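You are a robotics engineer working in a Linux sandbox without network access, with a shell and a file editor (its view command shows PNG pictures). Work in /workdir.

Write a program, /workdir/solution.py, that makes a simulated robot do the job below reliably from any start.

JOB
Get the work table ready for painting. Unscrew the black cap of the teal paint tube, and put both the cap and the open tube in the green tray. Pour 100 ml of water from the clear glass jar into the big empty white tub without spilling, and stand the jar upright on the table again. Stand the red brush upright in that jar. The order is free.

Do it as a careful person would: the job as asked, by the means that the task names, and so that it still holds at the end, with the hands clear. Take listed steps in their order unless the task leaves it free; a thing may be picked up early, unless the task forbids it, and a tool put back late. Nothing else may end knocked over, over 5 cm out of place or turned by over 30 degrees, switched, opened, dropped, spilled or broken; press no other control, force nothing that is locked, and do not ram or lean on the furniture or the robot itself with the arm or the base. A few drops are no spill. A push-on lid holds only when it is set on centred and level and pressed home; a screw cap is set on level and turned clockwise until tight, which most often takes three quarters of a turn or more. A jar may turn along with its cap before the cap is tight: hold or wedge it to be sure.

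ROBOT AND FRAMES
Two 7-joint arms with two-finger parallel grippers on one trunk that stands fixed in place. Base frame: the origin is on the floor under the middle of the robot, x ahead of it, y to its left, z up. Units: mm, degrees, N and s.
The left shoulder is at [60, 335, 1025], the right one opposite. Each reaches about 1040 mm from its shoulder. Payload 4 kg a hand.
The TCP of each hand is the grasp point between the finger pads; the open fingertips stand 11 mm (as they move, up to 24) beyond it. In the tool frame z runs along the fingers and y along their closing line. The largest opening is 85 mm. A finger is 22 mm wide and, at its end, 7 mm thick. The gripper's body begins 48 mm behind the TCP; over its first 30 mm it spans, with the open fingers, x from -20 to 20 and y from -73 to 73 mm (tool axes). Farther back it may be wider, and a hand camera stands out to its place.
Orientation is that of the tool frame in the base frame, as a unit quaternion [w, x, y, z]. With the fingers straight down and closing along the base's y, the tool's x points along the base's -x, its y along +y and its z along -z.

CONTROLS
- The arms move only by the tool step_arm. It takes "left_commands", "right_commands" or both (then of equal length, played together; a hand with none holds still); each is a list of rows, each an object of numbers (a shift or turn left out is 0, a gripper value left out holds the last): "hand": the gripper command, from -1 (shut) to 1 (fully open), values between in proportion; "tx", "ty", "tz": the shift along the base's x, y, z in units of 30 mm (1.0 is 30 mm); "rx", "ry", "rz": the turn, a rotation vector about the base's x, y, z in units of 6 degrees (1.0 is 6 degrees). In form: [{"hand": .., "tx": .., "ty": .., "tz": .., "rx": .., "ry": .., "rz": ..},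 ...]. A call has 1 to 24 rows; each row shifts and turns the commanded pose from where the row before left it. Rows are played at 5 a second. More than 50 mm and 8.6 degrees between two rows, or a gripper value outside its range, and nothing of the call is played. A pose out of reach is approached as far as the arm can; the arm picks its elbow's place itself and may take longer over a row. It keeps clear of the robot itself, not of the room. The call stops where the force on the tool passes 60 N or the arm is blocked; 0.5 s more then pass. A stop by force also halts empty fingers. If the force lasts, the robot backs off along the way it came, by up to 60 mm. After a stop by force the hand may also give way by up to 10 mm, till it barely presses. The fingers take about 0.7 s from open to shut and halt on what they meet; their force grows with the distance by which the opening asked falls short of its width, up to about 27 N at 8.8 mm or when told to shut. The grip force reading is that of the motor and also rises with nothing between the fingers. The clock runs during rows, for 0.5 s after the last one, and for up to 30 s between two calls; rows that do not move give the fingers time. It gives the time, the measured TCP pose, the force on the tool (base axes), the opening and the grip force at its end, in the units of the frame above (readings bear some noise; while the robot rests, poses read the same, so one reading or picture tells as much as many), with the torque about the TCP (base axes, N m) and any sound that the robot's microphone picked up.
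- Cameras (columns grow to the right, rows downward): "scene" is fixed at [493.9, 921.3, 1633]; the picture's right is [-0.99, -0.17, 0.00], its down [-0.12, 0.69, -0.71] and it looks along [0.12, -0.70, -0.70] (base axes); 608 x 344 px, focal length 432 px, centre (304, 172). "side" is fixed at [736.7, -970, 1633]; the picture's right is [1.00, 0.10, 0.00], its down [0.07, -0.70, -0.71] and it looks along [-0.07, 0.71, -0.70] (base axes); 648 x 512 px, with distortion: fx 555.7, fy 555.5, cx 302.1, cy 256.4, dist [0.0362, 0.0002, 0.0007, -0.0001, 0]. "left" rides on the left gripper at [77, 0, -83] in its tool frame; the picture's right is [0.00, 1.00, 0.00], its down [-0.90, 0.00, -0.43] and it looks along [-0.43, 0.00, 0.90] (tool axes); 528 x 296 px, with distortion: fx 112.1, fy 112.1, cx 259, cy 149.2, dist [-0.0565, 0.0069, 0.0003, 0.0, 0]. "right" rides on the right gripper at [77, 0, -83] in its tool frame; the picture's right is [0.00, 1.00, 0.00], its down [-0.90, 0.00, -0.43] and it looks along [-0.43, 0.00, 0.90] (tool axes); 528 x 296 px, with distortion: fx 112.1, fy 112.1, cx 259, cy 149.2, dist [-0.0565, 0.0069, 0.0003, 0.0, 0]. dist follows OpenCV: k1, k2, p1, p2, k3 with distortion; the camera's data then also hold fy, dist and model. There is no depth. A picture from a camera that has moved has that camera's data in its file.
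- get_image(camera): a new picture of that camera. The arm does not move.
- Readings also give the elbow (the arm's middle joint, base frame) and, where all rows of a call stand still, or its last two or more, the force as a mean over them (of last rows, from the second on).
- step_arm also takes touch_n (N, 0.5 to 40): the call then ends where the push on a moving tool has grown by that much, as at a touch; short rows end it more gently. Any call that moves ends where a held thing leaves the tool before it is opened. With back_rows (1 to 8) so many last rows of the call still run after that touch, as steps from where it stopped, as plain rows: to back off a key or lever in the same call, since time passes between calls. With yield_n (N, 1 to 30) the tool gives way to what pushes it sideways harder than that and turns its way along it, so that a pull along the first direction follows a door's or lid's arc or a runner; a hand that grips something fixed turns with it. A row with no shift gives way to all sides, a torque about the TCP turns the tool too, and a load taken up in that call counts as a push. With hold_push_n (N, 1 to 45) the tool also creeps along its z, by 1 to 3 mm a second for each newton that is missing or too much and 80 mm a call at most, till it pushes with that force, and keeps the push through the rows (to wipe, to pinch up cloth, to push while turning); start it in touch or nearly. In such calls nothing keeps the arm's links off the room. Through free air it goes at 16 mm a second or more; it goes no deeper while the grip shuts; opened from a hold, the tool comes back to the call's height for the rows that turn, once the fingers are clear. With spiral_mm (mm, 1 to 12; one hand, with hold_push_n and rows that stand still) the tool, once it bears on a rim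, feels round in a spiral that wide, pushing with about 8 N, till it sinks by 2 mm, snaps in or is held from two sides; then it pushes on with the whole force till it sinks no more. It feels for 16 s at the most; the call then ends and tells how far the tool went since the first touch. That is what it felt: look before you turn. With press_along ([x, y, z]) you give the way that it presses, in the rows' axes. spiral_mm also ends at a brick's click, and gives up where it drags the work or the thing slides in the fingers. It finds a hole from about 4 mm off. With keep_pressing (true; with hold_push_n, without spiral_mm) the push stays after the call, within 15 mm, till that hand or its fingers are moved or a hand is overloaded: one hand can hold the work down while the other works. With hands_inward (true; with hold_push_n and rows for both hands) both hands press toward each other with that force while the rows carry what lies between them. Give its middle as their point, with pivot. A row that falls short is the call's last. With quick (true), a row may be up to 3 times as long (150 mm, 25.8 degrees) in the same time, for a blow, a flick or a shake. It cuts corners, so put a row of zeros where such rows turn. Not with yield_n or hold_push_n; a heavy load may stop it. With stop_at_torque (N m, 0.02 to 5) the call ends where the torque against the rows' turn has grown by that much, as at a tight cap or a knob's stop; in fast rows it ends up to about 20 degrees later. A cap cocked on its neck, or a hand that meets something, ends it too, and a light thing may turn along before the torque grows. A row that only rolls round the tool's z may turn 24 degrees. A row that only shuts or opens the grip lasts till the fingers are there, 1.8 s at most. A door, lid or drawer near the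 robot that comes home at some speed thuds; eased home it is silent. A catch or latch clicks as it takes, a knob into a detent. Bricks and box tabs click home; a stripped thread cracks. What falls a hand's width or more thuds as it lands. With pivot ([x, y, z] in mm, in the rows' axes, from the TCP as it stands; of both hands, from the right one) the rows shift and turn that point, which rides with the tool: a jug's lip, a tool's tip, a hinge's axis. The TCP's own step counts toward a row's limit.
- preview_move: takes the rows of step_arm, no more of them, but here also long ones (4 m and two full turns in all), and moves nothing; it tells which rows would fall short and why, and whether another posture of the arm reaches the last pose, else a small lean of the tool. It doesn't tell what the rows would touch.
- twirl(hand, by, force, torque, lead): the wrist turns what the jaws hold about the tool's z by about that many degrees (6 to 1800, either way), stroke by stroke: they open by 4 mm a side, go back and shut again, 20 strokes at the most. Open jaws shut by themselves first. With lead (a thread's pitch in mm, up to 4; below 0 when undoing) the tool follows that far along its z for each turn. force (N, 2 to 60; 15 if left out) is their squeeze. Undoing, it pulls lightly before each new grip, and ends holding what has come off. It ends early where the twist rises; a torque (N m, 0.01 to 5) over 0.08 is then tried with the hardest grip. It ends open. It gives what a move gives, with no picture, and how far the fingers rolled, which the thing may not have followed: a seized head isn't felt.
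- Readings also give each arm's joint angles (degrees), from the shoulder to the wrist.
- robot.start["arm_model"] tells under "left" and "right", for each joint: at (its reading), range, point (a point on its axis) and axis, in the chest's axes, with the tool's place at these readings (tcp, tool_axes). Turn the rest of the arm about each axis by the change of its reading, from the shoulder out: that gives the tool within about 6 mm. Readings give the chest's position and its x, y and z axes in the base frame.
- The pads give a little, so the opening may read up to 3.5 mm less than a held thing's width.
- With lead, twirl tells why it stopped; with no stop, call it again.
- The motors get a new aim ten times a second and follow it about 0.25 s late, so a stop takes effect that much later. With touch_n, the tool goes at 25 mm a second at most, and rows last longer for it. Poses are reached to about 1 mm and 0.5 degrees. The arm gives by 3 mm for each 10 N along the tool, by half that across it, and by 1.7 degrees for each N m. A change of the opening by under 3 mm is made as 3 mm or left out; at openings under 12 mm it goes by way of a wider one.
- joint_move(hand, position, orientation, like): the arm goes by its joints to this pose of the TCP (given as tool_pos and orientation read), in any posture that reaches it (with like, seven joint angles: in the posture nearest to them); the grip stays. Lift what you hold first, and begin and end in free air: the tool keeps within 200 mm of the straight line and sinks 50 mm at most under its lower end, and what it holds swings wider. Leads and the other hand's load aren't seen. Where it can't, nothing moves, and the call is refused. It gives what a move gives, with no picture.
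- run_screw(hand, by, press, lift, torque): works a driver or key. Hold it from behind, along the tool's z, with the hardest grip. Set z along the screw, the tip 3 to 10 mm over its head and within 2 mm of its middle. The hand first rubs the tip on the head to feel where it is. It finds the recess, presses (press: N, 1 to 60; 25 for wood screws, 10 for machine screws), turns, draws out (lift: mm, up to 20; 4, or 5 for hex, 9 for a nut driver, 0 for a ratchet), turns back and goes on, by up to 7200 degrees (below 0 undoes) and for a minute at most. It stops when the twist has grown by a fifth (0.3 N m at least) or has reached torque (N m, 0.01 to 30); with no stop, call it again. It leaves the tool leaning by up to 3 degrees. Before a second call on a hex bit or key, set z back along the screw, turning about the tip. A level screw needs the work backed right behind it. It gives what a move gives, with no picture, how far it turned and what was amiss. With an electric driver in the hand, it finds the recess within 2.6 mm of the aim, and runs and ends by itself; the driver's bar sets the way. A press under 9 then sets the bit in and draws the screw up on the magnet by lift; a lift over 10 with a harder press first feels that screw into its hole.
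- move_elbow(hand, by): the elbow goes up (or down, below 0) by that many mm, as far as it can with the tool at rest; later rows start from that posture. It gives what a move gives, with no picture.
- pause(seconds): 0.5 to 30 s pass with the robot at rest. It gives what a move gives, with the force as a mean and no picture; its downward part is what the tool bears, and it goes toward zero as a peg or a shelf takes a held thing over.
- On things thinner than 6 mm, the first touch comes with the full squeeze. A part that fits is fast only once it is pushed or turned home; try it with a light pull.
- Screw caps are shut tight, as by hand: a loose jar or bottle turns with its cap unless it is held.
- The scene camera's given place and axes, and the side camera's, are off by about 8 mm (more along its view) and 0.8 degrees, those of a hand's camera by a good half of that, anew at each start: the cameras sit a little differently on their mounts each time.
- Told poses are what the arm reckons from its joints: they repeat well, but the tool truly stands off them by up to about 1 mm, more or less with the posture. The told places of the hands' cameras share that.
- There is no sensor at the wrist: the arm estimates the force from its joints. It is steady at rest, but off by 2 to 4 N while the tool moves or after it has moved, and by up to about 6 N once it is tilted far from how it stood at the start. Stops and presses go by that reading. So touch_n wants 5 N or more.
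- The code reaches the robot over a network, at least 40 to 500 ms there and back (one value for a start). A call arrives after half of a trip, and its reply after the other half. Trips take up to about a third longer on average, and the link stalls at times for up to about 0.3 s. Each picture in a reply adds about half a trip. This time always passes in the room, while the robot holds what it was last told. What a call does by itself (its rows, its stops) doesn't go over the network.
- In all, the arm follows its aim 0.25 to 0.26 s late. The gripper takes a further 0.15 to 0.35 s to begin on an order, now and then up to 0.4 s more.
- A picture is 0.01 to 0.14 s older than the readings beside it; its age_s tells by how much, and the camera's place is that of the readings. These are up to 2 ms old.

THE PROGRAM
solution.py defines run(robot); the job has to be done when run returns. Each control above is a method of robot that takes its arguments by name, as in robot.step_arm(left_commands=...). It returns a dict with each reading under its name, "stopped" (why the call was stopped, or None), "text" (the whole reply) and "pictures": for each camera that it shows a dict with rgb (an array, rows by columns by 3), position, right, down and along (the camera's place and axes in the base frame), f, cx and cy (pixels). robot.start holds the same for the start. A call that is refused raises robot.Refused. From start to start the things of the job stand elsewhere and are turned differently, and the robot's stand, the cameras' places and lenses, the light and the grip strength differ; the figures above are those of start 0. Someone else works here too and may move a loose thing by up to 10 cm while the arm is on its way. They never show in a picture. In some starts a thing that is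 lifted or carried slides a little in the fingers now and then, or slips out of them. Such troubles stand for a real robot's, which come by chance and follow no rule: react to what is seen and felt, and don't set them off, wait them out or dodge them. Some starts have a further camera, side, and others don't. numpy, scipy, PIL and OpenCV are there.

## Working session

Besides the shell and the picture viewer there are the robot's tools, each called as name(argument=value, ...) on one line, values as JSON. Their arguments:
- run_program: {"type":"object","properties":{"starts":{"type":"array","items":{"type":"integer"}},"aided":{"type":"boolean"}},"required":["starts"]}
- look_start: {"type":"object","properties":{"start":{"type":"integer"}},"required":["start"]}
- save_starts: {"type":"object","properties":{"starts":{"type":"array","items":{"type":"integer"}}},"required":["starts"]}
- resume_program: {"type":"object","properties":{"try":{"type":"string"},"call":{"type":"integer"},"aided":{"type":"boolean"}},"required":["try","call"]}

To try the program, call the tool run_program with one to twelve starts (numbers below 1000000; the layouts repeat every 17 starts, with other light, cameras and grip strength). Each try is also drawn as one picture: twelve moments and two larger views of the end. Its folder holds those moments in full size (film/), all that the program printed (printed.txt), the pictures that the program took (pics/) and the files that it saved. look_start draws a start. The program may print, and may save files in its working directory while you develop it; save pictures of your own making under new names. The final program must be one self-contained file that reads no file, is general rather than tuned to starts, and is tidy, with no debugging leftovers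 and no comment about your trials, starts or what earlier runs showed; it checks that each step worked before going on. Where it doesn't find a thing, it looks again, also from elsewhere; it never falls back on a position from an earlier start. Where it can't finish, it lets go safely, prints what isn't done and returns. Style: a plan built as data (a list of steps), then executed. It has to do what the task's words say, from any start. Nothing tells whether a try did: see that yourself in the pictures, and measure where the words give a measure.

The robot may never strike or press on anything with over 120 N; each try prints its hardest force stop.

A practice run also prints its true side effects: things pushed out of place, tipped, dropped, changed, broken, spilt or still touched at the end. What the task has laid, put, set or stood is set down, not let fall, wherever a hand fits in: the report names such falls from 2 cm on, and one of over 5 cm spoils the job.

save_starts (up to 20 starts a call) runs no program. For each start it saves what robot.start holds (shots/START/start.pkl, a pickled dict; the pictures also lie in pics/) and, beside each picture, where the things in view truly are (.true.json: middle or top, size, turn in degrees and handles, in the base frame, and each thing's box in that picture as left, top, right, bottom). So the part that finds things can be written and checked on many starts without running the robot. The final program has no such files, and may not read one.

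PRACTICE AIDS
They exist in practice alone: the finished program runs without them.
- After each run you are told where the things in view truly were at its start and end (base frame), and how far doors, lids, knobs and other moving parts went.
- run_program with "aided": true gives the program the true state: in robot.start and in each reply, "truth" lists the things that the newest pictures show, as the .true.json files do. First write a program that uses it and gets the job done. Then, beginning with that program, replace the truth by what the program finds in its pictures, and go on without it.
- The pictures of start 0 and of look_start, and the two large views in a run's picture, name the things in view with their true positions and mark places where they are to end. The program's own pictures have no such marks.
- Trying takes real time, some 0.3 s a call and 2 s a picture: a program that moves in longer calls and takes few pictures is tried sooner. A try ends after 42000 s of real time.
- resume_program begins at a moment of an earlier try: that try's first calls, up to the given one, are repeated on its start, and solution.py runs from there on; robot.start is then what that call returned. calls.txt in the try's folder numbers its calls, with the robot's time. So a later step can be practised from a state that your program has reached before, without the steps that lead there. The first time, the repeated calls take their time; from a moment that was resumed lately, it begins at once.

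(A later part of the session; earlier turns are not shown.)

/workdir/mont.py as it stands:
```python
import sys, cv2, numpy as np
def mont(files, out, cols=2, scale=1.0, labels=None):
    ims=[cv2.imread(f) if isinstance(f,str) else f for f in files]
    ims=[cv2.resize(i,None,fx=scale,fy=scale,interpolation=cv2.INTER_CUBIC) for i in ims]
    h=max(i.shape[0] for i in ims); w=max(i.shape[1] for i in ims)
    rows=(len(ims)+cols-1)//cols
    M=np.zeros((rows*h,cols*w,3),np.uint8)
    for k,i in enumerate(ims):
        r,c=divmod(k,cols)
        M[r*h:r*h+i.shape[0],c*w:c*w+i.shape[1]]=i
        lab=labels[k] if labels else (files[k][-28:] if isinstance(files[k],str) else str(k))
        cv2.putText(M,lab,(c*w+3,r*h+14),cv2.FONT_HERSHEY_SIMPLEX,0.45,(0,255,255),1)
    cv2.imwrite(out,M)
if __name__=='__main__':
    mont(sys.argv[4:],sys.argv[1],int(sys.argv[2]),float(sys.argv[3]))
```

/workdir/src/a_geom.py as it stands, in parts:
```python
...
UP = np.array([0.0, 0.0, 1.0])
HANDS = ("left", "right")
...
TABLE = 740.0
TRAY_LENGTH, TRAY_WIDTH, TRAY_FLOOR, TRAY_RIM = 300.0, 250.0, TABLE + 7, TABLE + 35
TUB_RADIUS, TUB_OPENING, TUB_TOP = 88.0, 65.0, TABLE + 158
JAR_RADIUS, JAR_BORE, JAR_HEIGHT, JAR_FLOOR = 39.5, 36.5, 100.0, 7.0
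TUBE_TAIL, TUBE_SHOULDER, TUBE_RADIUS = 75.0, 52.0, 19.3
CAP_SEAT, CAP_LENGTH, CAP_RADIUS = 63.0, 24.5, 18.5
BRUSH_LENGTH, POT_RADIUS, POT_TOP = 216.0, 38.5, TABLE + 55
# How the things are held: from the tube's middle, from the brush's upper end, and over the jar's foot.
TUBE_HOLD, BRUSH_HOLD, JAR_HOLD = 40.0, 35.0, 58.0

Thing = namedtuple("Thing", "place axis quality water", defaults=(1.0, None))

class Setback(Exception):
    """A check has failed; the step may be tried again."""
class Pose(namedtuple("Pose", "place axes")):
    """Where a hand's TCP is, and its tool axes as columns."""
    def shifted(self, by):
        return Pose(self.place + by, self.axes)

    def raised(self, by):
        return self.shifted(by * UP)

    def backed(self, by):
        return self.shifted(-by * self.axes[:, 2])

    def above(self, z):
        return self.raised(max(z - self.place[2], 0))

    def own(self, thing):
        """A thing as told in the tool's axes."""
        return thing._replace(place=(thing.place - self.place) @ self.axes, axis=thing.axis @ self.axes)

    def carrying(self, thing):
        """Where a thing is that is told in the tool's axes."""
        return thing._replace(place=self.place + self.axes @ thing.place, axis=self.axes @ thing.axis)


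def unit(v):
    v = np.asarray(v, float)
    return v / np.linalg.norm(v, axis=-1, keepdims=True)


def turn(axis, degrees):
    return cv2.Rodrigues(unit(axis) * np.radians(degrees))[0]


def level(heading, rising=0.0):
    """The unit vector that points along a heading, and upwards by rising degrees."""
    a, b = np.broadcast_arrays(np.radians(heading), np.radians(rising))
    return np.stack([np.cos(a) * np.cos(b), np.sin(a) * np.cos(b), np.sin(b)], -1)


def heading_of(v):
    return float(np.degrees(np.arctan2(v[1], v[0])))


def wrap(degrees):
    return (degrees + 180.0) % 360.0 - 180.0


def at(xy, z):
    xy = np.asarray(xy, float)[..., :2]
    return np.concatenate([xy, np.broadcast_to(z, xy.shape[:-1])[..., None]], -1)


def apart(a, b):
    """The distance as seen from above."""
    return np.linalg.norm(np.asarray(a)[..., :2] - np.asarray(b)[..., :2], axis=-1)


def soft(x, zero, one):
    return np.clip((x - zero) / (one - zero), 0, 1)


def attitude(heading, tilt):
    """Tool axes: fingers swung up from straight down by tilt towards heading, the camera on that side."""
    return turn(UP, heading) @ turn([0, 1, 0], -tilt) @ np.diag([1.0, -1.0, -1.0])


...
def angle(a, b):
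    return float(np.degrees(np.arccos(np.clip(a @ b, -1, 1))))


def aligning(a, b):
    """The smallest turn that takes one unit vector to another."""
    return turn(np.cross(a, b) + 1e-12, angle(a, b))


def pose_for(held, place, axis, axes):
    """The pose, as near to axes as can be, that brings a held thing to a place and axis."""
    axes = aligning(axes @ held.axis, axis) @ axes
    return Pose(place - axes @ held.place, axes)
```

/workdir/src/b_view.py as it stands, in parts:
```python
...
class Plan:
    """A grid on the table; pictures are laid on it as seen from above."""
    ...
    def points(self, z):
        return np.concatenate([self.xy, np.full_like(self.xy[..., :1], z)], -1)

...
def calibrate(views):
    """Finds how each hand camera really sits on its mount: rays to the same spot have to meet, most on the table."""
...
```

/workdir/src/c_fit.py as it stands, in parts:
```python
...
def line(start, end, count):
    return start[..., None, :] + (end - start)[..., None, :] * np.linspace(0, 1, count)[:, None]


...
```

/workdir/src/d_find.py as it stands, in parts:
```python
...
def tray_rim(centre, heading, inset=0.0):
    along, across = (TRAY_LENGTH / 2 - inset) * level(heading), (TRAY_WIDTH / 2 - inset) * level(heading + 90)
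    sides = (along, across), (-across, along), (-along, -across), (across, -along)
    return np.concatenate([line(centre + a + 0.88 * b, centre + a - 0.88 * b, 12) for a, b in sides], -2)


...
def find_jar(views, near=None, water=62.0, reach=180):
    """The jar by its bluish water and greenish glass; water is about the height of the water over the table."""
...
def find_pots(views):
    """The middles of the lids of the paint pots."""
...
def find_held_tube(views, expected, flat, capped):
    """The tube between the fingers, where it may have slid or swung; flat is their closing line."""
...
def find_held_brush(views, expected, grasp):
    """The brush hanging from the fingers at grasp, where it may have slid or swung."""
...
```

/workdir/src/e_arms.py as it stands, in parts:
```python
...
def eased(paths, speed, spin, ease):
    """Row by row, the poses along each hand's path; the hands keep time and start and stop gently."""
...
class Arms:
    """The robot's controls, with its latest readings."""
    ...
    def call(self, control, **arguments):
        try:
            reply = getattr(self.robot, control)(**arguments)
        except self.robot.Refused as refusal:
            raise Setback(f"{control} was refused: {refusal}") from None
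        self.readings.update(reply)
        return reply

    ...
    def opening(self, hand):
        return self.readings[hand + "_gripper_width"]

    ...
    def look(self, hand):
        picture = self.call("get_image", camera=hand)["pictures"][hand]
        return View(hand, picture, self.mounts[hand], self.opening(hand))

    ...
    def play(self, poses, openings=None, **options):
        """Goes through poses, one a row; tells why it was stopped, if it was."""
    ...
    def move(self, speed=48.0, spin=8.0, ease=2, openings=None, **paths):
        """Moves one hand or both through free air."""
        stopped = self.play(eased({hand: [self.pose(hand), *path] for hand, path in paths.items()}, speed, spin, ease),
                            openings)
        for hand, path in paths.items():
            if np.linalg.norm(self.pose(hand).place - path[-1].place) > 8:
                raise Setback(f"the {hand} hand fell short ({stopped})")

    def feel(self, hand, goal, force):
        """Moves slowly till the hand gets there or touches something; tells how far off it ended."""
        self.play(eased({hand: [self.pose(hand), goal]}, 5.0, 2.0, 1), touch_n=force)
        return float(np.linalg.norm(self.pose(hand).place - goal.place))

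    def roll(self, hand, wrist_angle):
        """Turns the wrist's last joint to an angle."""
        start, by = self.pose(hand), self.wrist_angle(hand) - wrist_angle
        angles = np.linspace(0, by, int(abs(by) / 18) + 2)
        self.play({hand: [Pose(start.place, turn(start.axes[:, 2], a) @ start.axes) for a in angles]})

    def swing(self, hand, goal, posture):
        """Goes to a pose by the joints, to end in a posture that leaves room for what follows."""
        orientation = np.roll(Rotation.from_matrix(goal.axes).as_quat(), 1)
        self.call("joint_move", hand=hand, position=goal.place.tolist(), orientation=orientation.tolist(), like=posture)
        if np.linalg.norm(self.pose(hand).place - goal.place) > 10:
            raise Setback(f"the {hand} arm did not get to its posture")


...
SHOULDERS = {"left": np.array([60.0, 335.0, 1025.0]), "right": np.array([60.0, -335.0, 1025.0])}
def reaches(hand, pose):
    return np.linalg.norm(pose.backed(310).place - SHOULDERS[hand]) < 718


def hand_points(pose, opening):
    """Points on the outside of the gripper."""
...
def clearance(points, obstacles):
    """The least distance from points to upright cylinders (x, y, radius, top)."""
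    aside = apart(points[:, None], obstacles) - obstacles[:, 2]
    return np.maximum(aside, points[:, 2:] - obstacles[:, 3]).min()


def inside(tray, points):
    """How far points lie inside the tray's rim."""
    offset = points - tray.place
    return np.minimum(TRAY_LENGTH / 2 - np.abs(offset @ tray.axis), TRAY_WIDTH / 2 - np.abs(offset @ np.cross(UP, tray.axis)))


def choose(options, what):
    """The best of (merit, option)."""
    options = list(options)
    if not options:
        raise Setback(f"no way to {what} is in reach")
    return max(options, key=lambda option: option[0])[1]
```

```bash
cd /workdir && cat > src/f_pour.py <<'E'


# ---------------------------------------------------------------- pouring

WANTED = 100.0
ML_PER_MM = np.pi * JAR_BORE ** 2 / 1000
POUR = dict(side=1, ahead=0.0, beyond=15.0, rise=7, hold=7, flow=0.6, held_back=0.5)


def tilts(first, last):
    """The jar's tilt row by row: from just short of spilling on to last, a rest, and briskly back."""
    steps = np.r_[first, np.linspace(first, last, POUR["rise"] + 1), np.full(POUR["hold"], last),
                  last - 8.0 * np.arange(1, 7), last - 48.0]
    return np.convolve(np.maximum(steps, 0), [0.5, 0.5], "valid")


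def outflow(water, track):
    """The millilitres that run over the lip, as over a weir, while the jar follows a track of tilts."""
    depth = JAR_HEIGHT - JAR_FLOOR
    x = (np.arange(40) + 0.5) / 20 * JAR_BORE
    strips = 2 * np.sqrt(x * (2 * JAR_BORE - x)) * JAR_BORE / 20 / 1000
    heads = np.linspace(0, 30, 16)
    left = start = (water - JAR_FLOOR) * ML_PER_MM
    for tilt in np.radians(np.interp(np.arange(0, len(track) - 1, 0.25), np.arange(len(track)), track)) + 1e-3:
        holds = np.clip(depth + heads[:, None] / np.cos(tilt) - x * np.tan(tilt), 0, depth) @ strips
        head = max(np.interp(left, holds + 1e-6 * heads, heads) - POUR["held_back"], 0)
        left -= 0.05 * POUR["flow"] * np.pi / 2 * np.sqrt(9810 * JAR_BORE / np.sin(tilt)) * head ** 2 / 1000
    return start - left


def pouring_tilts(water, millilitres):
    """The track of tilts that pours so much from a jar whose water stands so high."""
    first = np.degrees(np.arctan((JAR_HEIGHT - water) / JAR_BORE)) - 10
    try:
        return tilts(first, brentq(lambda last: outflow(water, tilts(first, last)) - millilitres, first, 88, xtol=0.05))
    except ValueError:
        raise Setback("the jar holds too little water") from None


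def pouring_pose(held, tub, tilt):
    """The right hand's pose with the jar tilted so far and its lip low over the tub's mouth."""
    heading = heading_of(tub.place - SHOULDERS["right"])
    way = level(heading + 90 * POUR["side"])
    upright = pose_for(held, np.zeros(3), UP, attitude(heading + POUR["side"] * POUR["ahead"], JAR_TILT))
    tipped = turn(np.cross(UP, way), tilt)
    lip = at(tub.place + POUR["beyond"] * way, TUB_TOP + JAR_HEIGHT * np.cos(np.radians(tilt)) + 16)
    pose = Pose(lip + tipped @ (upright.place - JAR_HEIGHT * UP - JAR_RADIUS * way), tipped @ upright.axes)
    return pose.raised(max(TUB_TOP + 12 - hand_points(pose, 2 * JAR_RADIUS)[:, 2].min(), 0))
E
cat > src/g_job.py <<'E'


# ---------------------------------------------------------------- the job

# Places to look from, as (TCP, heading, tilt) of the left hand; the right hand's are their mirror images.
FIRST_LOOKS = [((580, 190, 1010), -140, 0), ((520, 230, 1000), -85, 50), ((500, 180, 1000), -40, 20), ((540, 170, 1000), 15, 25)]
FURTHER_LOOKS = [((560, 340, 1060), 5, 15), ((620, 190, 1030), -55, 20), ((470, 190, 1010), -10, 15)]
ASIDE = Pose(np.array([380.0, 620.0, 1120.0]), attitude(-60, 40))

# Joint angles near which an arm has room for what follows.
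ELBOW_UP = [20.0, 25.0, 0.0, 100.0, 0.0, 50.0, 0.0]
ASIDE_POSTURE = [-50.0, 30.0, 20.0, 70.0, -40.0, 110.0, 130.0]
JAR_POSTURE = [10.0, 40.0, 0.0, 125.0, 60.0, -70.0, 0.0]

# For each thing: the opening to come with, the opening to ask for, and the readings that mean it is held.
Grip = namedtuple("Grip", "wide shut least most")
GRIPS = {"tube": Grip(66, 25, 30, 47), "cap": Grip(62, 15, 20, 44), "jar": Grip(85, 0, 72, 83), "brush": Grip(45, 0, 2, 16)}
Load = namedtuple("Load", "name held taken")


def vantage(hand, place, heading, tilt):
    side = 1 if hand == "left" else -1
    return Pose(np.multiply(place, [1.0, side, 1.0]), attitude(side * heading, tilt))


class Job:
    """What is known of the table and what the hands hold, and the steps that change it."""

    def __init__(self, robot):
        self.arms = Arms(robot)
        self.things, self.loads, self.pots = {}, {}, []
        self.capped, self.full, self.poured, self.stowed = True, None, 0.0, set()

    # ------------------------------------------------------------ looking

    def find(self, name, views, near=None):
        if name == "jar":
            known = self.things.get("jar")
            return find_jar(views, near, known.water if known else 62.0)
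        if name not in ("tube", "cap"):
            return FINDERS[name](views, near)
        hints = {"capped": self.capped} if name == "tube" else {}
        thing = FINDERS[name](views, near, **hints)
        if thing and "tray" in self.things and inside(self.things["tray"], thing.place) > 0:
            return FINDERS[name](views, thing.place, TRAY_FLOOR, **hints)
        return thing

    def thing(self, name):
        if name not in self.things:
            raise Setback(f"the {name} has not been found")
        return self.things[name]

    def refind(self, name, views):
        """Finds a thing near where it was; tells how far it is from there."""
        before = self.thing(name)
        now = self.find(name, views, before.place)
        if now is None:
            raise Setback(f"the {name} is not to be seen where it was")
        self.things[name] = now
        return float(apart(now.place, before.place))

    def look_round(self, hands, places):
        views = []
        for place in places:
            self.arms.move(**{hand: [vantage(hand, *place)] for hand in hands})
            views += [self.arms.look(hand) for hand in hands]
        return views

    def take_stock(self, views):
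        """Finds all that is not in a hand; tells what is missing."""
        names = [name for name in FINDERS if not self.holder(name) and not (name == "cap" and self.capped)]
        for name in names:
            known = self.things.pop(name, None)
            thing = known and self.find(name, views, known.place) or self.find(name, views)
            if thing:
                self.things[name] = thing
        return [name for name in names if name not in self.things]

    def survey(self):
        views = self.look_round(HANDS, FIRST_LOOKS)
        self.arms.mounts, agreeing = calibrate(views)
        if self.take_stock(views) or agreeing < 400:
            views += self.look_round(HANDS, FURTHER_LOOKS)
            self.arms.mounts, agreeing = calibrate(views)
            self.take_stock(views)
        self.pots = find_pots(views)

    def obstacles(self, *ignored):
        """What stands on the table, as upright cylinders (x, y, radius, top)."""
        seen = {name: thing for name, thing in self.things.items() if name not in ignored and not self.holder(name)}
        parts = [(*pot, POT_RADIUS, POT_TOP) for pot in self.pots] + [(0, 0, 5000, TABLE)]
        for name, (place, axis, *_) in seen.items():
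            if name == "tray":
                parts += [(*p[:2], 9, TRAY_RIM) for p in tray_rim(place, heading_of(axis), 4)]
            elif name == "tube":
                parts += [(*(place + s * axis)[:2], 25, place[2] + 24) for s in range(-60, 76, 15)]
            elif name == "brush":
                parts += [(*(place - 150 * axis)[:2], 62, TABLE + 105), (*(place - 50 * axis)[:2], 20, place[2])]
            else:
                radius, top = {"tub": (TUB_RADIUS, TUB_TOP), "jar": (JAR_RADIUS, TABLE + JAR_HEIGHT),
                               "cap": (22, place[2] + CAP_RADIUS)}[name]
                parts.append((*place[:2], radius, top))
        return np.array(parts)

    def room(self, pose, opening, *ignored):
        """The hand's clearance at a pose, the table itself left aside."""
        parts = self.obstacles(*ignored)
        return clearance(hand_points(pose, opening), parts[parts[:, 3] > TABLE]) if len(parts) > 1 else np.inf

    # ------------------------------------------------------------ holding

    def holder(self, name):
        return next((hand for hand, load in self.loads.items() if load.name == name), None)

    def holds(self, hand):
        grip = GRIPS[self.loads[hand].name]
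        return grip.least < self.arms.opening(hand) < grip.most

    def carried(self, hand):
        """Where the thing in a hand is; raises if it is gone."""
        if not self.holds(hand):
            raise Setback(f"the {self.loads[hand].name} is not in the {hand} hand")
        return self.arms.pose(hand).carrying(self.loads[hand].held)

    def note(self, hand, name, thing):
        """Remembers how a thing sits in a hand."""
        pose = self.arms.pose(hand)
        self.loads[hand] = Load(name, pose.own(thing), self.loads[hand].taken if hand in self.loads else pose)

    def close_in(self, hand, name, grasp_for, stages, watchers=()):
        """Nears a thing by stages (back, up), finding it anew at each; returns the pose to grasp it in."""
        path = [self.arms.pose(hand).above(960)]
        for _ in range(4):
            for back, up in stages:
                stage = grasp_for(self.thing(name)).backed(back).raised(up)
                self.arms.move(**{hand: path + [stage]}, openings={hand: GRIPS[name].wide})
                path = []
                if self.refind(name, [self.arms.look(camera) for camera in (hand, *watchers)]) > 12:
                    print(f"The {name} has moved.")
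                    path = [stage.raised(60)]
                    break
            else:
                return grasp_for(self.things[name])
        raise Setback(f"the {name} does not stay in one place")

    def grasp(self, hand, name, pose):
        if self.arms.feel(hand, pose, 10) > 5:
            raise Setback(f"the {hand} hand met something on its way to the {name}")
        self.arms.grip(hand, GRIPS[name].shut)
        self.note(hand, name, self.things[name])
        self.carried(hand)

    def set_down(self, hand, pose, gap):
        """Lowers a load from gap above a pose till it stands."""
        self.carried(hand)
        self.arms.feel(hand, pose.raised(-gap), 6, 2.5)
        self.things[self.loads[hand].name] = self.carried(hand)
        if self.arms.pose(hand).place[2] > pose.place[2] + gap - 1:
            raise Setback(f"the {self.loads[hand].name} met something too high up")

    def release(self, hand):
        self.arms.grip(hand, min(self.arms.opening(hand) + 22, 85))
        del self.loads[hand]

    def regroup(self):
        """After a setback: lifts the hands clear and looks over the table again, from other places."""
        self.arms.call("pause", seconds=1.0)
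        for hand in HANDS:
            if hand in self.loads and not self.holds(hand):
                lost = self.loads.pop(hand)
                print(f"The {lost.name} is out of the {hand} hand.")
                self.things[lost.name] = self.arms.pose(hand).carrying(lost.held)
            self.lift_clear(hand)
        lookers = [hand for hand in HANDS if hand not in self.loads or self.loads[hand].name in ("tube", "cap")]
        for hand in HANDS:
            pose, first = self.arms.pose(hand), vantage(hand, *FURTHER_LOOKS[0])
            if hand not in self.loads:
                self.arms.swing(hand, first, ELBOW_UP)
            elif hand in lookers:
                self.arms.roll(hand, np.clip(self.arms.wrist_angle(hand), -60, 60))
                self.arms.move(**{hand: [first]})
            else:
                self.arms.move(**{hand: [Pose(at(first.place, pose.place[2]), pose.axes)]}, speed=25, ease=3)
        self.take_stock(self.look_round(lookers, FURTHER_LOOKS))

    def lift_clear(self, hand):
        pose, name = self.arms.pose(hand), self.loads[hand].name if hand in self.loads else None
        if name is None:
            self.arms.grip(hand, min(self.arms.opening(hand) + 22, 85))
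        if name == "jar":
            path = [pose.raised(20), Pose(pose.above(1000).raised(20).place, pose_for(self.loads[hand].held, 0, UP, pose.axes).axes)]
        elif name in (None, "cap"):
            path = [pose.backed(60), pose.backed(60).above(1020)]
        else:
            path = [pose.above(1120 if name == "brush" else 980)]
        self.arms.play(eased({hand: [pose, *path]}, 25.0, 5.0, 3))

    # ------------------------------------------------------------ tube and cap

    def take_tube(self):
        if self.holder("tube"):
            return
        pose = self.close_in("right", "tube", self.tube_grasp, [(120, 0), (50, 0)])
        self.grasp("right", "tube", pose)
        self.arms.move(right=[pose.above(920)], speed=35)

    @staticmethod
    def tube_grasp(tube):
        return Pose(tube.place + TUBE_HOLD * tube.axis + 8.5 * UP, attitude(heading_of(tube.axis), 25))

    def see_held_tube(self, cameras):
        tube = find_held_tube([self.arms.look(camera) for camera in cameras], self.carried("right"),
                              self.arms.pose("right").axes[:, 1], self.capped)
        if tube is None:
            raise Setback("the tube is not to be seen in the hand")
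        self.note("right", "tube", tube)
        return tube

    def unscrew_cap(self):
        """The right hand holds the tube out to the left hand, which twirls the cap off."""
        def at_cap(tube):
            axes = attitude(heading_of(-tube.axis), angle(tube.axis, UP))
            return Pose(tube.place + (CAP_SEAT + CAP_LENGTH) * tube.axis, axes)

        if not self.capped:
            return
        self.take_tube()
        self.see_held_tube(["right"])
        show = pose_for(self.loads["right"].held, np.array([560.0, -110.0, 910.0]), level(90, 25), attitude(90, 45))
        self.arms.move(right=[show], left=[at_cap(show.carrying(self.loads["right"].held)).backed(110).raised(30)],
                       openings={"left": 56})
        self.arms.move(left=[at_cap(self.see_held_tube(HANDS)).backed(40)])
        tube = self.see_held_tube(HANDS)
        if self.arms.feel("left", at_cap(tube), 10) > 5:
            raise Setback("the left hand met something on its way to the cap")
        wrist_angle = self.arms.wrist_angle("left")
        for _ in range(3):
            reply = self.arms.call("twirl", hand="left", by=-720, lead=-3, force=25, torque=1.0)
            self.carried("right")
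            if "come off" in reply["text"]:
                break
        else:
            raise Setback("the cap did not come off")
        self.capped, pose = False, self.arms.pose("left")
        self.note("left", "cap", Thing(pose.backed(-CAP_LENGTH / 2).place, pose.axes[:, 2]))
        self.arms.move(left=[pose.backed(80)], speed=25)
        self.arms.roll("left", wrist_angle)
        self.carried("left")

    def cap_berth(self):
        """The spot in the tray that is nearest to the left hand."""
        tray = self.thing("tray")
        spots = tray_rim(tray.place, heading_of(tray.axis), 52)
        return spots[apart(spots, SHOULDERS["left"]).argmin()]

    def tube_berth(self):
        """The right hand's pose that lays the tube well inside the tray and leaves room for the cap."""
        tray, held = self.thing("tray"), self.loads["right"].held
        cap = self.things["cap"].place if "cap" in self.stowed else self.cap_berth()

        def options():
            for spot in Plan(tray.place[:2] - 90, tray.place[:2] + 91, 15).points(TRAY_FLOOR + 14).reshape(-1, 3):
                for heading in range(-45, 76, 15):
                    body = line(spot - TUBE_TAIL * level(heading), spot + TUBE_TAIL * level(heading), 5)
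                    margin = inside(tray, body).min()
                    if margin > 38:
                        pose = pose_for(held, spot, level(heading, 5), attitude(heading, 25))
                        if reaches("right", pose):
                            yield 2 * min(margin, 65) + min(apart(body, cap).min(), 120) - 0.1 * abs(heading - 30), pose
        return choose(options(), "lay the tube in the tray")

    def bring_over_tray(self, hand, berth_for, **others):
        """Carries a load over the tray, which is found anew on the way; returns the pose to set it down in."""
        for _ in range(4):
            berth = berth_for()
            self.arms.move(**{hand: [self.arms.pose(hand).above(920), berth.raised(150).backed(20)]}, **others)
            others = {}
            self.carried(hand)
            if self.refind("tray", [self.arms.look(hand)]) < 20:
                return berth
            print("The tray has moved.")
        raise Setback("the tray does not stay in one place")

    def stow_tube(self):
        if self.in_tray("tube"):
            return
        self.take_tube()
        self.bring_over_tray("right", self.tube_berth)
        self.see_held_tube(["right"])
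        berth = self.tube_berth()
        self.arms.move(right=[berth.raised(60), berth.raised(12)], speed=30)
        self.set_down("right", berth, 12)
        self.release("right")
        self.stowed.add("tube")
        self.arms.move(right=[berth.backed(130)], speed=35)
        self.check_in_tray("tube", "right")

    def in_tray(self, name):
        """Whether a thing has been set down in the tray and was last seen there."""
        if name not in self.stowed or self.holder(name) or name not in self.things:
            return False
        thing = self.things[name]
        ends = thing.place + np.outer([-1, 1], thing.axis) * (TUBE_TAIL if name == "tube" else 0)
        return inside(self.thing("tray"), ends).min() > 12

    def check_in_tray(self, name, camera):
        self.refind(name, [self.arms.look(camera)])
        if not self.in_tray(name):
            raise Setback(f"the {name} is not inside the tray")

    def stow_cap(self):
        if self.in_tray("cap"):
            return
        if self.holder("cap") == "left":
            self.arms.move(right=[self.arms.pose("right").above(1000), vantage("right", (480, 520, 1050), -20, 25)])
            if self.put_cap_from_left():
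                return
        if not self.holder("cap"):
            pose = self.close_in("right", "cap", self.cap_grasp, [(120, 0), (50, 0)])
            self.grasp("right", "cap", pose)
        self.put_cap("right", self.cap_pose_right)

    def cap_pose_left(self, spot, floor):
        """The left hand's pose with the cap touching down at a spot, or None if it is out of reach."""
        heading = heading_of(spot - SHOULDERS["left"])
        for tilt in (35, 40, 45, 50, 55):
            pose = Pose(at(spot, floor), attitude(heading, tilt))
            pose = pose.raised(CAP_RADIUS * np.sin(np.radians(tilt))).backed(CAP_LENGTH)
            if reaches("left", pose):
                return pose
        return None

    def put_cap_from_left(self):
        """Puts the cap in the tray, or where that is too far, on the table for the right hand; tells which."""
        def in_tray():
            return choose([(0, pose) for pose in [self.cap_pose_left(self.cap_berth(), TRAY_FLOOR)] if pose], "the tray")

        if self.cap_pose_left(self.cap_berth(), TRAY_FLOOR):
            self.put_cap("left", in_tray)
            return True
        self.put_back("left")
        self.arms.move(left=[self.arms.pose("left").backed(130)])
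        self.refind("cap", [self.arms.look("left")])
        self.arms.move(left=[vantage("left", *FURTHER_LOOKS[0])])
        return False

    def put_cap(self, hand, berth_for):
        berth = self.bring_over_tray(hand, berth_for)
        self.arms.move(**{hand: [berth.raised(12)]}, speed=30)
        self.set_down(hand, berth, 12)
        self.release(hand)
        self.stowed.add("cap")
        self.arms.move(**{hand: [berth.raised(30), berth.raised(90).backed(60)]}, speed=35)
        self.check_in_tray("cap", hand)

    def cap_grasp(self, cap):
        def options():
            headings = range(-75, 106, 15) if cap.axis[2] > 0.5 else heading_of(cap.axis) + np.array([0, 180])
            for heading in headings:
                for tilt in (0, 15, 30):
                    towards = level(heading_of(cap.place - SHOULDERS["right"]))
                    axes = turn(np.cross(towards, UP), tilt) @ attitude(heading, 0)
                    pose = Pose(cap.place + (14 - min(cap.place[2] - TABLE - 12, 6)) * UP, axes)
                    if reaches("right", pose):
                        yield min(self.room(pose, 62, "cap"), 12) - 0.03 * abs(wrap(heading - 15)) - 0.1 * tilt, pose
        return choose(options(), "take the cap")

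    def cap_pose_right(self):
        tray, load = self.thing("tray"), self.loads["right"]
        cap = load.taken.carrying(load.held)
        height = cap.place[2] + (0 if inside(tray, cap.place) > 0 else TRAY_FLOOR - TABLE)

        def options():
            for spot in tray_rim(at(tray.place, height), heading_of(tray.axis), 55):
                for heading in range(-45, 76, 30):
                    axes = turn(UP, heading - heading_of(load.taken.axes[:, 0])) @ load.taken.axes
                    pose = Pose(spot - axes @ load.held.place, axes)
                    if reaches("right", pose):
                        free = clearance(spot[None], self.obstacles("tray")[len(self.pots) + 1:])
                        yield min(self.room(pose, 60), 12) + min(free, 60) - 0.02 * apart(spot, SHOULDERS["right"]), pose
        return choose(options(), "put the cap in the tray")

    # ------------------------------------------------------------ jar and water

    def jar_grasp(self, jar):
        liked = np.interp(jar.place[0], [400, 640], [85, 52])

        def options():
            for heading in liked + np.arange(-40, 41, 5):
                pose = Pose(jar.place + JAR_HOLD * UP - 5 * level(heading), attitude(heading, JAR_TILT))
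                folded = np.linalg.norm(pose.backed(410).place - SHOULDERS["right"]) < 270
                if reaches("right", pose) and not folded:
                    yield min(self.room(pose, 85, "jar"), self.room(pose.backed(60), 85, "jar"), 10) - 0.1 * abs(heading - liked), pose
        return choose(options(), "take the jar")

    def take_jar(self):
        if self.holder("jar"):
            return
        self.arms.move(left=[self.arms.pose("left").above(1020), vantage("left", *FURTHER_LOOKS[0])])
        self.arms.swing("left", ASIDE, ASIDE_POSTURE)
        self.arms.move(right=[self.arms.pose("right").above(1000)])
        self.arms.swing("right", self.jar_grasp(self.thing("jar")).backed(110).raised(170), JAR_POSTURE)
        pose = self.close_in("right", "jar", self.jar_grasp, [(90, 50), (62, 0)])
        self.grasp("right", "jar", pose)
        self.gauge()

    def gauge(self):
        """Reads the water's height in the jar, which stands on the table between the fingers."""
        jar = self.carried("right")
        jar = find_jar([self.arms.look("right")], jar.place, jar.water, 20)
        if jar is None:
            raise Setback("the water is not to be seen in the jar")
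        self.note("right", "jar", jar)
        self.things["jar"] = jar
        self.full = self.full or jar.water
        self.poured = (self.full - jar.water) * ML_PER_MM

    def pour(self):
        self.take_jar()
        held = self.loads["right"].held
        track = pouring_tilts(held.water, WANTED - self.poured)
        for _ in range(4):
            ready = pouring_pose(held, self.thing("tub"), 0).raised(15)
            self.arms.move(right=[self.arms.pose("right").above(ready.place[2]), ready], speed=25, spin=4, ease=4)
            self.carried("right")
            if self.refind("tub", [self.arms.look("left")]) < 12:
                break
            print("The tub has moved.")
        else:
            raise Setback("the tub does not stay in one place")
        self.tip(held, track)

    def tip(self, held, track):
        tub = self.things["tub"]
        self.arms.move(right=[pouring_pose(held, tub, tilt) for tilt in (track[0] / 2, track[0])], spin=6, ease=3)
        self.carried("right")
        water = held.water - outflow(held.water, track) / ML_PER_MM
        self.loads["right"] = self.loads["right"]._replace(held=held._replace(water=water))
        stopped = self.arms.play({"right": [self.arms.pose("right")] + [pouring_pose(held, tub, tilt) for tilt in track[1:]]})
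        if stopped:
            raise Setback(f"the pour was stopped ({stopped})")

    def jar_berth(self):
        """Where the jar stood, or a little farther from the table's edge where there is room."""
        load = self.loads["right"]
        stood, parts = load.taken.carrying(load.held).place, self.obstacles()
        parts = parts[parts[:, 3] > TABLE]

        def options():
            for shift in (0, 12, 24, 36):
                spot = at(stood, TABLE) + [shift, 0, 0]
                pose = pose_for(load.held, spot, UP, load.taken.axes)
                free = min(clearance(spot[None], parts) - JAR_RADIUS - 20, self.room(pose, 85))
                yield min(free, 10) + 0.1 * shift, pose
        return choose(options(), "set the jar down")

    def stand_jar(self):
        if self.holder("jar"):
            berth = self.jar_berth()
            over = pouring_pose(self.loads["right"].held, self.thing("tub"), 0)
            self.arms.move(right=[over, berth.above(over.place[2]), berth.raised(7)], speed=45, spin=6, ease=4)
            self.set_down("right", berth, 7)
            self.gauge()
        print(f"The jar has given {self.poured:.0f} ml.")
        self.release("right")

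    # ------------------------------------------------------------ brush

    def brush_grasp(self, brush):
        def options():
            for tilt in (50, 60, 70, 80):
                heading = heading_of(brush.place - SHOULDERS["left"]) - 8
                axes = attitude(heading, tilt)
                side = unit(axes[:, 1] - (axes[:, 1] @ brush.axis) * brush.axis)
                pose = Pose(brush.place - BRUSH_HOLD * brush.axis, aligning(axes[:, 1], side) @ axes)
                if reaches("left", pose.shifted(135 * brush.axis)):
                    yield -tilt, pose
        return choose(options(), "take the brush")

    def watching(self):
        """The right hand's pose from which its camera sees both the jar and the brush."""
        y = min(self.thing("jar").place[1], self.thing("brush").place[1]) - 215
        return Pose(np.array([600.0, y, 975.0]), attitude(75, JAR_TILT))

    def take_brush(self):
        if self.holder("brush"):
            return
        right, left = self.arms.pose("right").backed(60), self.arms.pose("left")
        near = self.brush_grasp(self.thing("brush")).backed(150).above(1060)
        self.arms.move(right=[right, right.above(900), self.watching()], left=[left, near])
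        pose = self.close_in("left", "brush", self.brush_grasp, [(40, 0)], ["right"])
        self.grasp("left", "brush", pose)
        self.arms.move(left=[pose.shifted(135 * self.things["brush"].axis)], speed=40)

    def brush_pose(self, lift):
        """The left hand's pose with the brush's foot so far over the jar's floor, leaning towards the rim."""
        heading, held = -70, self.loads["left"].held
        axis = level(heading, 90 - 11 * soft(lift, 100, 30))
        foot = self.thing("jar").place + (JAR_FLOOR + lift) * UP + 11 * soft(lift, 100, 30) * level(heading)
        return pose_for(held, foot + BRUSH_LENGTH * axis, axis, attitude(heading, 48))

    def stand_brush(self):
        self.take_brush()
        for _ in range(4):
            over = self.brush_pose(125)
            self.arms.move(left=[self.arms.pose("left").above(over.place[2]), over])
            views = [self.arms.look(camera) for camera in HANDS]
            brush = find_held_brush(views, self.carried("left"), self.arms.pose("left").place)
            if brush is None:
                raise Setback("the brush is not to be seen in the hand")
            self.note("left", "brush", brush)
            if self.refind("jar", views) < 12:
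                break
            print("The jar has moved.")
        else:
            raise Setback("the jar does not stay in one place")
        self.arms.move(left=[self.brush_pose(lift) for lift in (120, 100, 30, 7)], speed=35)
        self.set_down("left", self.brush_pose(0), 7)
        self.release("left")
        pose = self.arms.pose("left")
        self.arms.move(left=[pose.backed(50), pose.backed(120).raised(20)], speed=35)
        self.refind("brush", [self.arms.look(camera) for camera in HANDS])
        brush, jar = self.things["brush"], self.things["jar"]
        foot = brush.place - BRUSH_LENGTH * brush.axis
        if apart(foot, jar.place) > JAR_RADIUS + 8 or angle(brush.axis, UP) > 30:
            raise Setback("the brush does not stand in the jar")

    def put_back(self, hand):
        raise Setback("not written")


PLAN = [
    ("look over the table", Job.survey),
    ("unscrew the cap", Job.unscrew_cap),
    ("put the open tube in the tray", Job.stow_tube),
    ("put the cap in the tray", Job.stow_cap),
    ("pour the water", Job.pour),
    ("stand the jar on the table", Job.stand_jar),
    ("stand the brush in the jar", Job.stand_brush),
]


def run(robot):
    job = Job(robot)
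    for title, step in PLAN:
        for attempt in range(3):
            try:
                if attempt:
                    job.regroup()
                step(job)
                print(f"Done: {title}.")
                break
            except Setback as setback:
                print(f"Setback in '{title}': {setback}.")
        else:
            print(f"Not done: {title}.")
            return
E
python3 - <<'E'
s=open('/workdir/src/e_arms.py').read()
s=s.replace('def feel(self, hand, goal, force):','def feel(self, hand, goal, force, speed=5.0):').replace('goal]}, 5.0, 2.0, 1), touch_n','goal]}, speed, 2.0, 1), touch_n')
open('/workdir/src/e_arms.py','w').write(s)
s=open('/workdir/src/a_geom.py').read()
s=s.replace("TUBE_HOLD, BRUSH_HOLD, JAR_HOLD = 40.0, 35.0, 58.0\n","TUBE_HOLD, BRUSH_HOLD, JAR_HOLD = 40.0, 35.0, 58.0\nJAR_TILT = 70.0\n")
open('/workdir/src/a_geom.py','w').write(s)
E
cat > tail.py <<'E'


# ================= development wrapper =================
import pickle as _pk, time as _time, sys as _sys
np.set_printoptions(precision=1, suppress=True, linewidth=200)
_NAMES = {'letter tray':'tray','mixing tub':'tub','paint tube':'tube','rinsing jar':'jar','flat brush':'brush'}
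_LOG = open('log.txt', 'w', buffering=1)
_T = {}
def _log(*a): print(*a, file=_LOG)
_print = print
def print(*a, **k):
    _print(*a, **k)
    if not k: _print('>>>', *a, file=_LOG)
def _who():
    f = _sys._getframe(2); out = []
    while f:
        if f.f_code.co_name not in ('call','play','_call','_look','<listcomp>','run','_run','<module>') and 'self' in f.f_locals and isinstance(f.f_locals['self'], (Job, Arms)): out.append(f.f_code.co_name)
        f = f.f_back
    return '<'.join(out[:3])
_call0 = Arms.call
def _call(self, control, **a):
    self.n = getattr(self, 'n', 0) + 1
    try: r = _call0(self, control, **a)
    except Setback as e:
        _log(self.n, 'REFUSED', control, e); raise
    rd = self.readings
    if control == 'get_image':
        for t in r.get('truth') or []: _T[_NAMES.get(t['name'], t['name'])] = t
        _pk.dump(dict(pic=r['pictures'][a['camera']], read={k: v for k, v in rd.items() if k not in ('pictures','arm_model','truth')}, truth=r.get('truth'), who=_who(),
                      things={k: tuple(v) for k, v in _JOB.things.items()}, loads={h: (l.name, tuple(l.held)) for h, l in _JOB.loads.items()}), open('p%03d.pkl' % self.n, 'wb'))
        _log(self.n, 'img', a['camera'], _who(), ' '.join('%s%s/%s' % (_NAMES.get(t['name'], t['name']), np.array(t['centre']).astype(int), t.get('tilt')) for t in r.get('truth') or [] if 'centre' in t))
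    else:
        hs = [h for h in HANDS if h + '_commands' in a or a.get('hand') == h]
        _log(self.n, 't%.1f' % rd['t'], control if control != 'step_arm' else 'rows%d' % len(a[hs[0] + '_commands']), _who(),
             ' '.join('%s%s w%.1f g%.0f F%s q%s' % (h[0], np.round(rd[h+'_tool_pos']).astype(int), rd[h+'_gripper_width'], rd[h+'_grasp_force'], np.round(rd[h+'_ft_force']).astype(int), np.round(rd[h+'_joint angles']).astype(int)) for h in hs),
             'STOP ' + r['stopped'] if r.get('stopped') else '', [l for l in r['text'].split('\n') if ':' not in l or l.split(':')[0].split('_')[0] not in ('t','left','right','chest position','chest axes','stopped','truth')] or '')
    return r
Arms.call = _call
def _wrap(name):
    f = globals()[name]
    def g(*a, **k):
        t0 = _time.process_time(); r = f(*a, **k)
        _log('    ', name, None if r is None else '%s h%.1f r%.1f q%.2f %s' % (r.place, heading_of(r.axis), 90 - angle(r.axis, UP), r.quality, '' if r.water is None else 'w%.1f' % r.water), '%.2fs' % (_time.process_time() - t0))
        return r
    globals()[name] = g
    if name[5:] in FINDERS: FINDERS[name[5:]] = g
for _n in 'find_tray find_tub find_tube find_cap find_jar find_brush find_held_tube find_held_brush'.split(): _wrap(_n)
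_init0 = Job.__init__
def _init(self, robot):
    global _JOB
    _JOB = self; _init0(self, robot)
Job.__init__ = _init
_run0 = run
def run(robot):
    try: _run0(robot)
    finally:
        _pk.dump(_JOB.arms.mounts, open('mounts.pk', 'wb')); _log('END t', _JOB.arms.readings['t'])
E
cat > dry.py <<'E'
def _tip(self, held, track): _log('DRY pour', np.round(track))
Job.tip = _tip
E
cat > build.sh <<'E'
#!/bin/bash
# usage: build.sh [extra files...]
cd /workdir && cat src/*.py "$@" > solution.py && python3 -m py_compile solution.py && wc -l solution.py
E
chmod +x build.sh; ./build.sh tail.py dry.py; python3 - <<'E'
import os; os.chdir('/workdir')
from dev import *
for w in (55,64,70):
    t0=time.time(); tr=pouring_tilts(w,100); print(w,len(tr),tr.round(),time.time()-t0, outflow(w,tr+1)-100, outflow(w+1,tr)-100)
tr=np.r_[np.linspace(30,40,21),np.full(20,40),np.linspace(40,45,11),np.full(28,45),np.linspace(45,50,11),np.full(28,50),np.linspace(50,55,11),np.full(34,55),np.linspace(55,30,10)]
print(outflow(64,tr))
E
```

```text
1368 solution.py
55 22 [41. 43. 47. 52. 56. 60. 65. 69. 71. 71. 71. 71. 71. 71. 71. 67. 59. 51. 43. 35. 27. 23.] 0.006062984466552734 5.871513839616284 3.985038101957457
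64 22 [35. 37. 41. 46. 50. 54. 59. 63. 65. 65. 65. 65. 65. 65. 65. 61. 53. 45. 37. 29. 21. 17.] 0.006699562072753906 6.4715273490685945 4.0462276615757276
70 22 [29. 32. 36. 41. 45. 50. 55. 59. 62. 62. 62. 62. 62. 62. 62. 58. 50. 42. 34. 26. 18. 14.] 0.0056111812591552734 6.630503698740881 4.01041117059691
55.09878938176166
```

run_program(starts=[34,36,39], aided=true)

```text
start 34: the program ran to its end; ended at 84 s after 43 calls; force stops 0; side effects: tube teal is still touched; tube teal/cap is still touched; picture: runs/008_start34/film.png
truly, at the start (base frame, mm): paint tube middle [637.0, -127.0, 754.0], turned 90.0 degrees; letter tray middle [830.0, -310.0, 757.0], turned 90.0 degrees; rinsing jar middle [639.0, 29.0, 790.0], turned 139.0 degrees; mixing tub middle [586.0, 449.0, 819.0], turned -42.0 degrees; work table top [850.0, 0.0, 740.0], turned 0.0 degrees; flat brush middle [921.0, 70.0, 855.0], turned 110.0 degrees
truly, at the end (base frame, mm): paint tube middle [816.0, -340.0, 964.0], turned 52.0 degrees; letter tray middle [830.0, -310.0, 757.0], turned 90.0 degrees; rinsing jar middle [639.0, 29.0, 790.0], turned 139.0 degrees; mixing tub middle [586.0, 449.0, 819.0], turned -42.0 degrees; work table top [850.0, 0.0, 740.0], turned 0.0 degrees; flat brush middle [921.0, 70.0, 855.0], turned 110.0 degrees; tube cap middle [552.0, 154.0, 1038.0], turned -157.0 degrees; yellow paint pot lid middle [765.0, -80.0, 789.0], turned -90.0 degrees; yellow paint pot middle [765.0, -80.0, 766.0], turned -90.0 degrees; gesso pot lid middle [760.0, 108.0, 789.0], turned -90.0 degrees; triangular painting middle [1061.0, -267.0, 757.0], turned 0.0 degrees; varnish pot lid middle [795.0, 210.0, 789.0], turned -90.0 degrees;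 gesso pot middle [760.0, 108.0, 766.0], turned -90.0 degrees; varnish pot middle [795.0, 210.0, 766.0], turned -90.0 degrees; green paint pot lid middle [800.0, 12.0, 789.0], turned -90.0 degrees; sculpted leaf middle [1142.0, -419.0, 742.0], turned 20.0 degrees
truly, parts that move: small spray bottle trigger turns from 0 (shut) to 20 (open) degrees: -0 at the start, -0 to -0 on the way, -0 at the end
Done: look over the table.
Done: unscrew the cap.
Setback in 'put the open tube in the tray': no way to lay the tube in the tray is in reach.
Setback in 'put the open tube in the tray': the left hand fell short (None).
Setback in 'put the open tube in the tray': the left hand fell short (None).
Not done: put the open tube in the tray.

start 36: the program ran to its end; ended at 98 s after 48 calls; force stops 0; side effects: tube teal is still touched; tube teal/cap is still touched; picture: runs/008_start36/film.png
truly, at the start (base frame, mm): paint tube middle [587.0, -127.0, 754.0], turned 90.0 degrees; letter tray middle [720.0, -381.0, 757.0], turned -174.0 degrees; rinsing jar middle [598.0, 27.0, 790.0], turned 143.0 degrees; mixing tub middle [509.0, 223.0, 819.0], turned 93.0 degrees; work table top [800.0, 0.0, 740.0], turned 0.0 degrees; flat brush middle [871.0, 70.0, 855.0], turned 110.0 degrees; tube cap middle [640.0, -73.0, 760.0], turned 90.0 degrees
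truly, at the end (base frame, mm): paint tube middle [749.0, -383.0, 960.0], turned 63.0 degrees; letter tray middle [720.0, -381.0, 757.0], turned -174.0 degrees; rinsing jar middle [598.0, 27.0, 790.0], turned 143.0 degrees; mixing tub middle [509.0, 223.0, 819.0], turned 93.0 degrees; work table top [800.0, 0.0, 740.0], turned 0.0 degrees; flat brush middle [871.0, 70.0, 855.0], turned 110.0 degrees; tube cap middle [548.0, 151.0, 1046.0], turned -156.0 degrees; gesso pot lid middle [710.0, 108.0, 789.0], turned -90.0 degrees; varnish pot lid middle [745.0, 210.0, 789.0], turned -90.0 degrees; yellow paint pot lid middle [715.0, -80.0, 789.0], turned -90.0 degrees; gesso pot middle [710.0, 108.0, 766.0], turned -90.0 degrees; yellow paint pot middle [715.0, -80.0, 766.0], turned -90.0 degrees; varnish pot middle [745.0, 210.0, 766.0], turned -90.0 degrees; green paint pot lid middle [750.0, 12.0, 789.0], turned -90.0 degrees; triangular painting middle [1011.0, -267.0, 757.0], turned 0.0 degrees; small spray bottle trigger middle [880.0, 274.0, 920.0], turned to -0.0 degrees (shut 0.0, open 20.0)
truly, parts that move: small spray bottle trigger turns from 0 (shut) to 20 (open) degrees: -0 at the start, -0 to -0 on the way, -0 at the end
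Done: look over the table.
Done: unscrew the cap.
The tray has moved.
The tray has moved.
The tray has moved.
The tray has moved.
Setback in 'put the open tube in the tray': the tray does not stay in one place.
Setback in 'put the open tube in the tray': the left hand fell short (None).
Setback in 'put the open tube in the tray': the left hand fell short (None).
Not done: put the open tube in the tray.

start 39: the program ran to its end; ended at 106 s after 46 calls; force stops 0; side effects: tube teal is still touched; tube teal/cap is still touched; picture: runs/008_start39/film.png
truly, at the start (base frame, mm): paint tube middle [587.0, -127.0, 754.0], turned 90.0 degrees; letter tray middle [716.0, -448.0, 757.0], turned -169.0 degrees; rinsing jar middle [553.0, 78.0, 790.0], turned 23.0 degrees; mixing tub middle [520.0, 421.0, 819.0], turned 126.0 degrees; work table top [800.0, 0.0, 740.0], turned 0.0 degrees; flat brush middle [871.0, 70.0, 855.0], turned 110.0 degrees
truly, at the end (base frame, mm): paint tube middle [761.0, -489.0, 966.0], turned 93.0 degrees; letter tray middle [716.0, -448.0, 757.0], turned -169.0 degrees; rinsing jar middle [553.0, 78.0, 790.0], turned 23.0 degrees; mixing tub middle [520.0, 421.0, 819.0], turned 126.0 degrees; work table top [800.0, 0.0, 740.0], turned 0.0 degrees; flat brush middle [871.0, 70.0, 855.0], turned 110.0 degrees; tube cap middle [561.0, 146.0, 1042.0], turned -156.0 degrees; gesso pot lid middle [710.0, 108.0, 789.0], turned -90.0 degrees; varnish pot lid middle [745.0, 210.0, 789.0], turned -90.0 degrees; softbox switch middle [942.0, -700.0, 840.0], turned to 9.0 degrees (shut -9.0, open 9.0); gesso pot middle [710.0, 108.0, 766.0], turned -90.0 degrees; varnish pot middle [745.0, 210.0,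 766.0], turned -90.0 degrees; green paint pot lid middle [750.0, 12.0, 789.0], turned -90.0 degrees; small spray bottle trigger middle [880.0, 274.0, 920.0], turned to -0.0 degrees (shut 0.0, open 20.0); green paint pot middle [750.0, 12.0, 766.0], turned -90.0 degrees; sponge middle [735.0, 320.0, 756.0]
truly, parts that move: small spray bottle trigger turns from 0 (shut) to 20 (open) degrees: -0 at the start, -0 to -0 on the way, -0 at the end; softbox switch turns from -9 (shut) to 9 (open) degrees: 9 at the start, 9 to 9 on the way, 9 at the end
Done: look over the table.
Done: unscrew the cap.
The tray has moved.
The tray has moved.
Setback in 'put the open tube in the tray': the tray is not to be seen where it was.
Setback in 'put the open tube in the tray': the left hand fell short (None).
Setback in 'put the open tube in the tray': the left hand fell short (None).
Not done: put the open tube in the tray.
```

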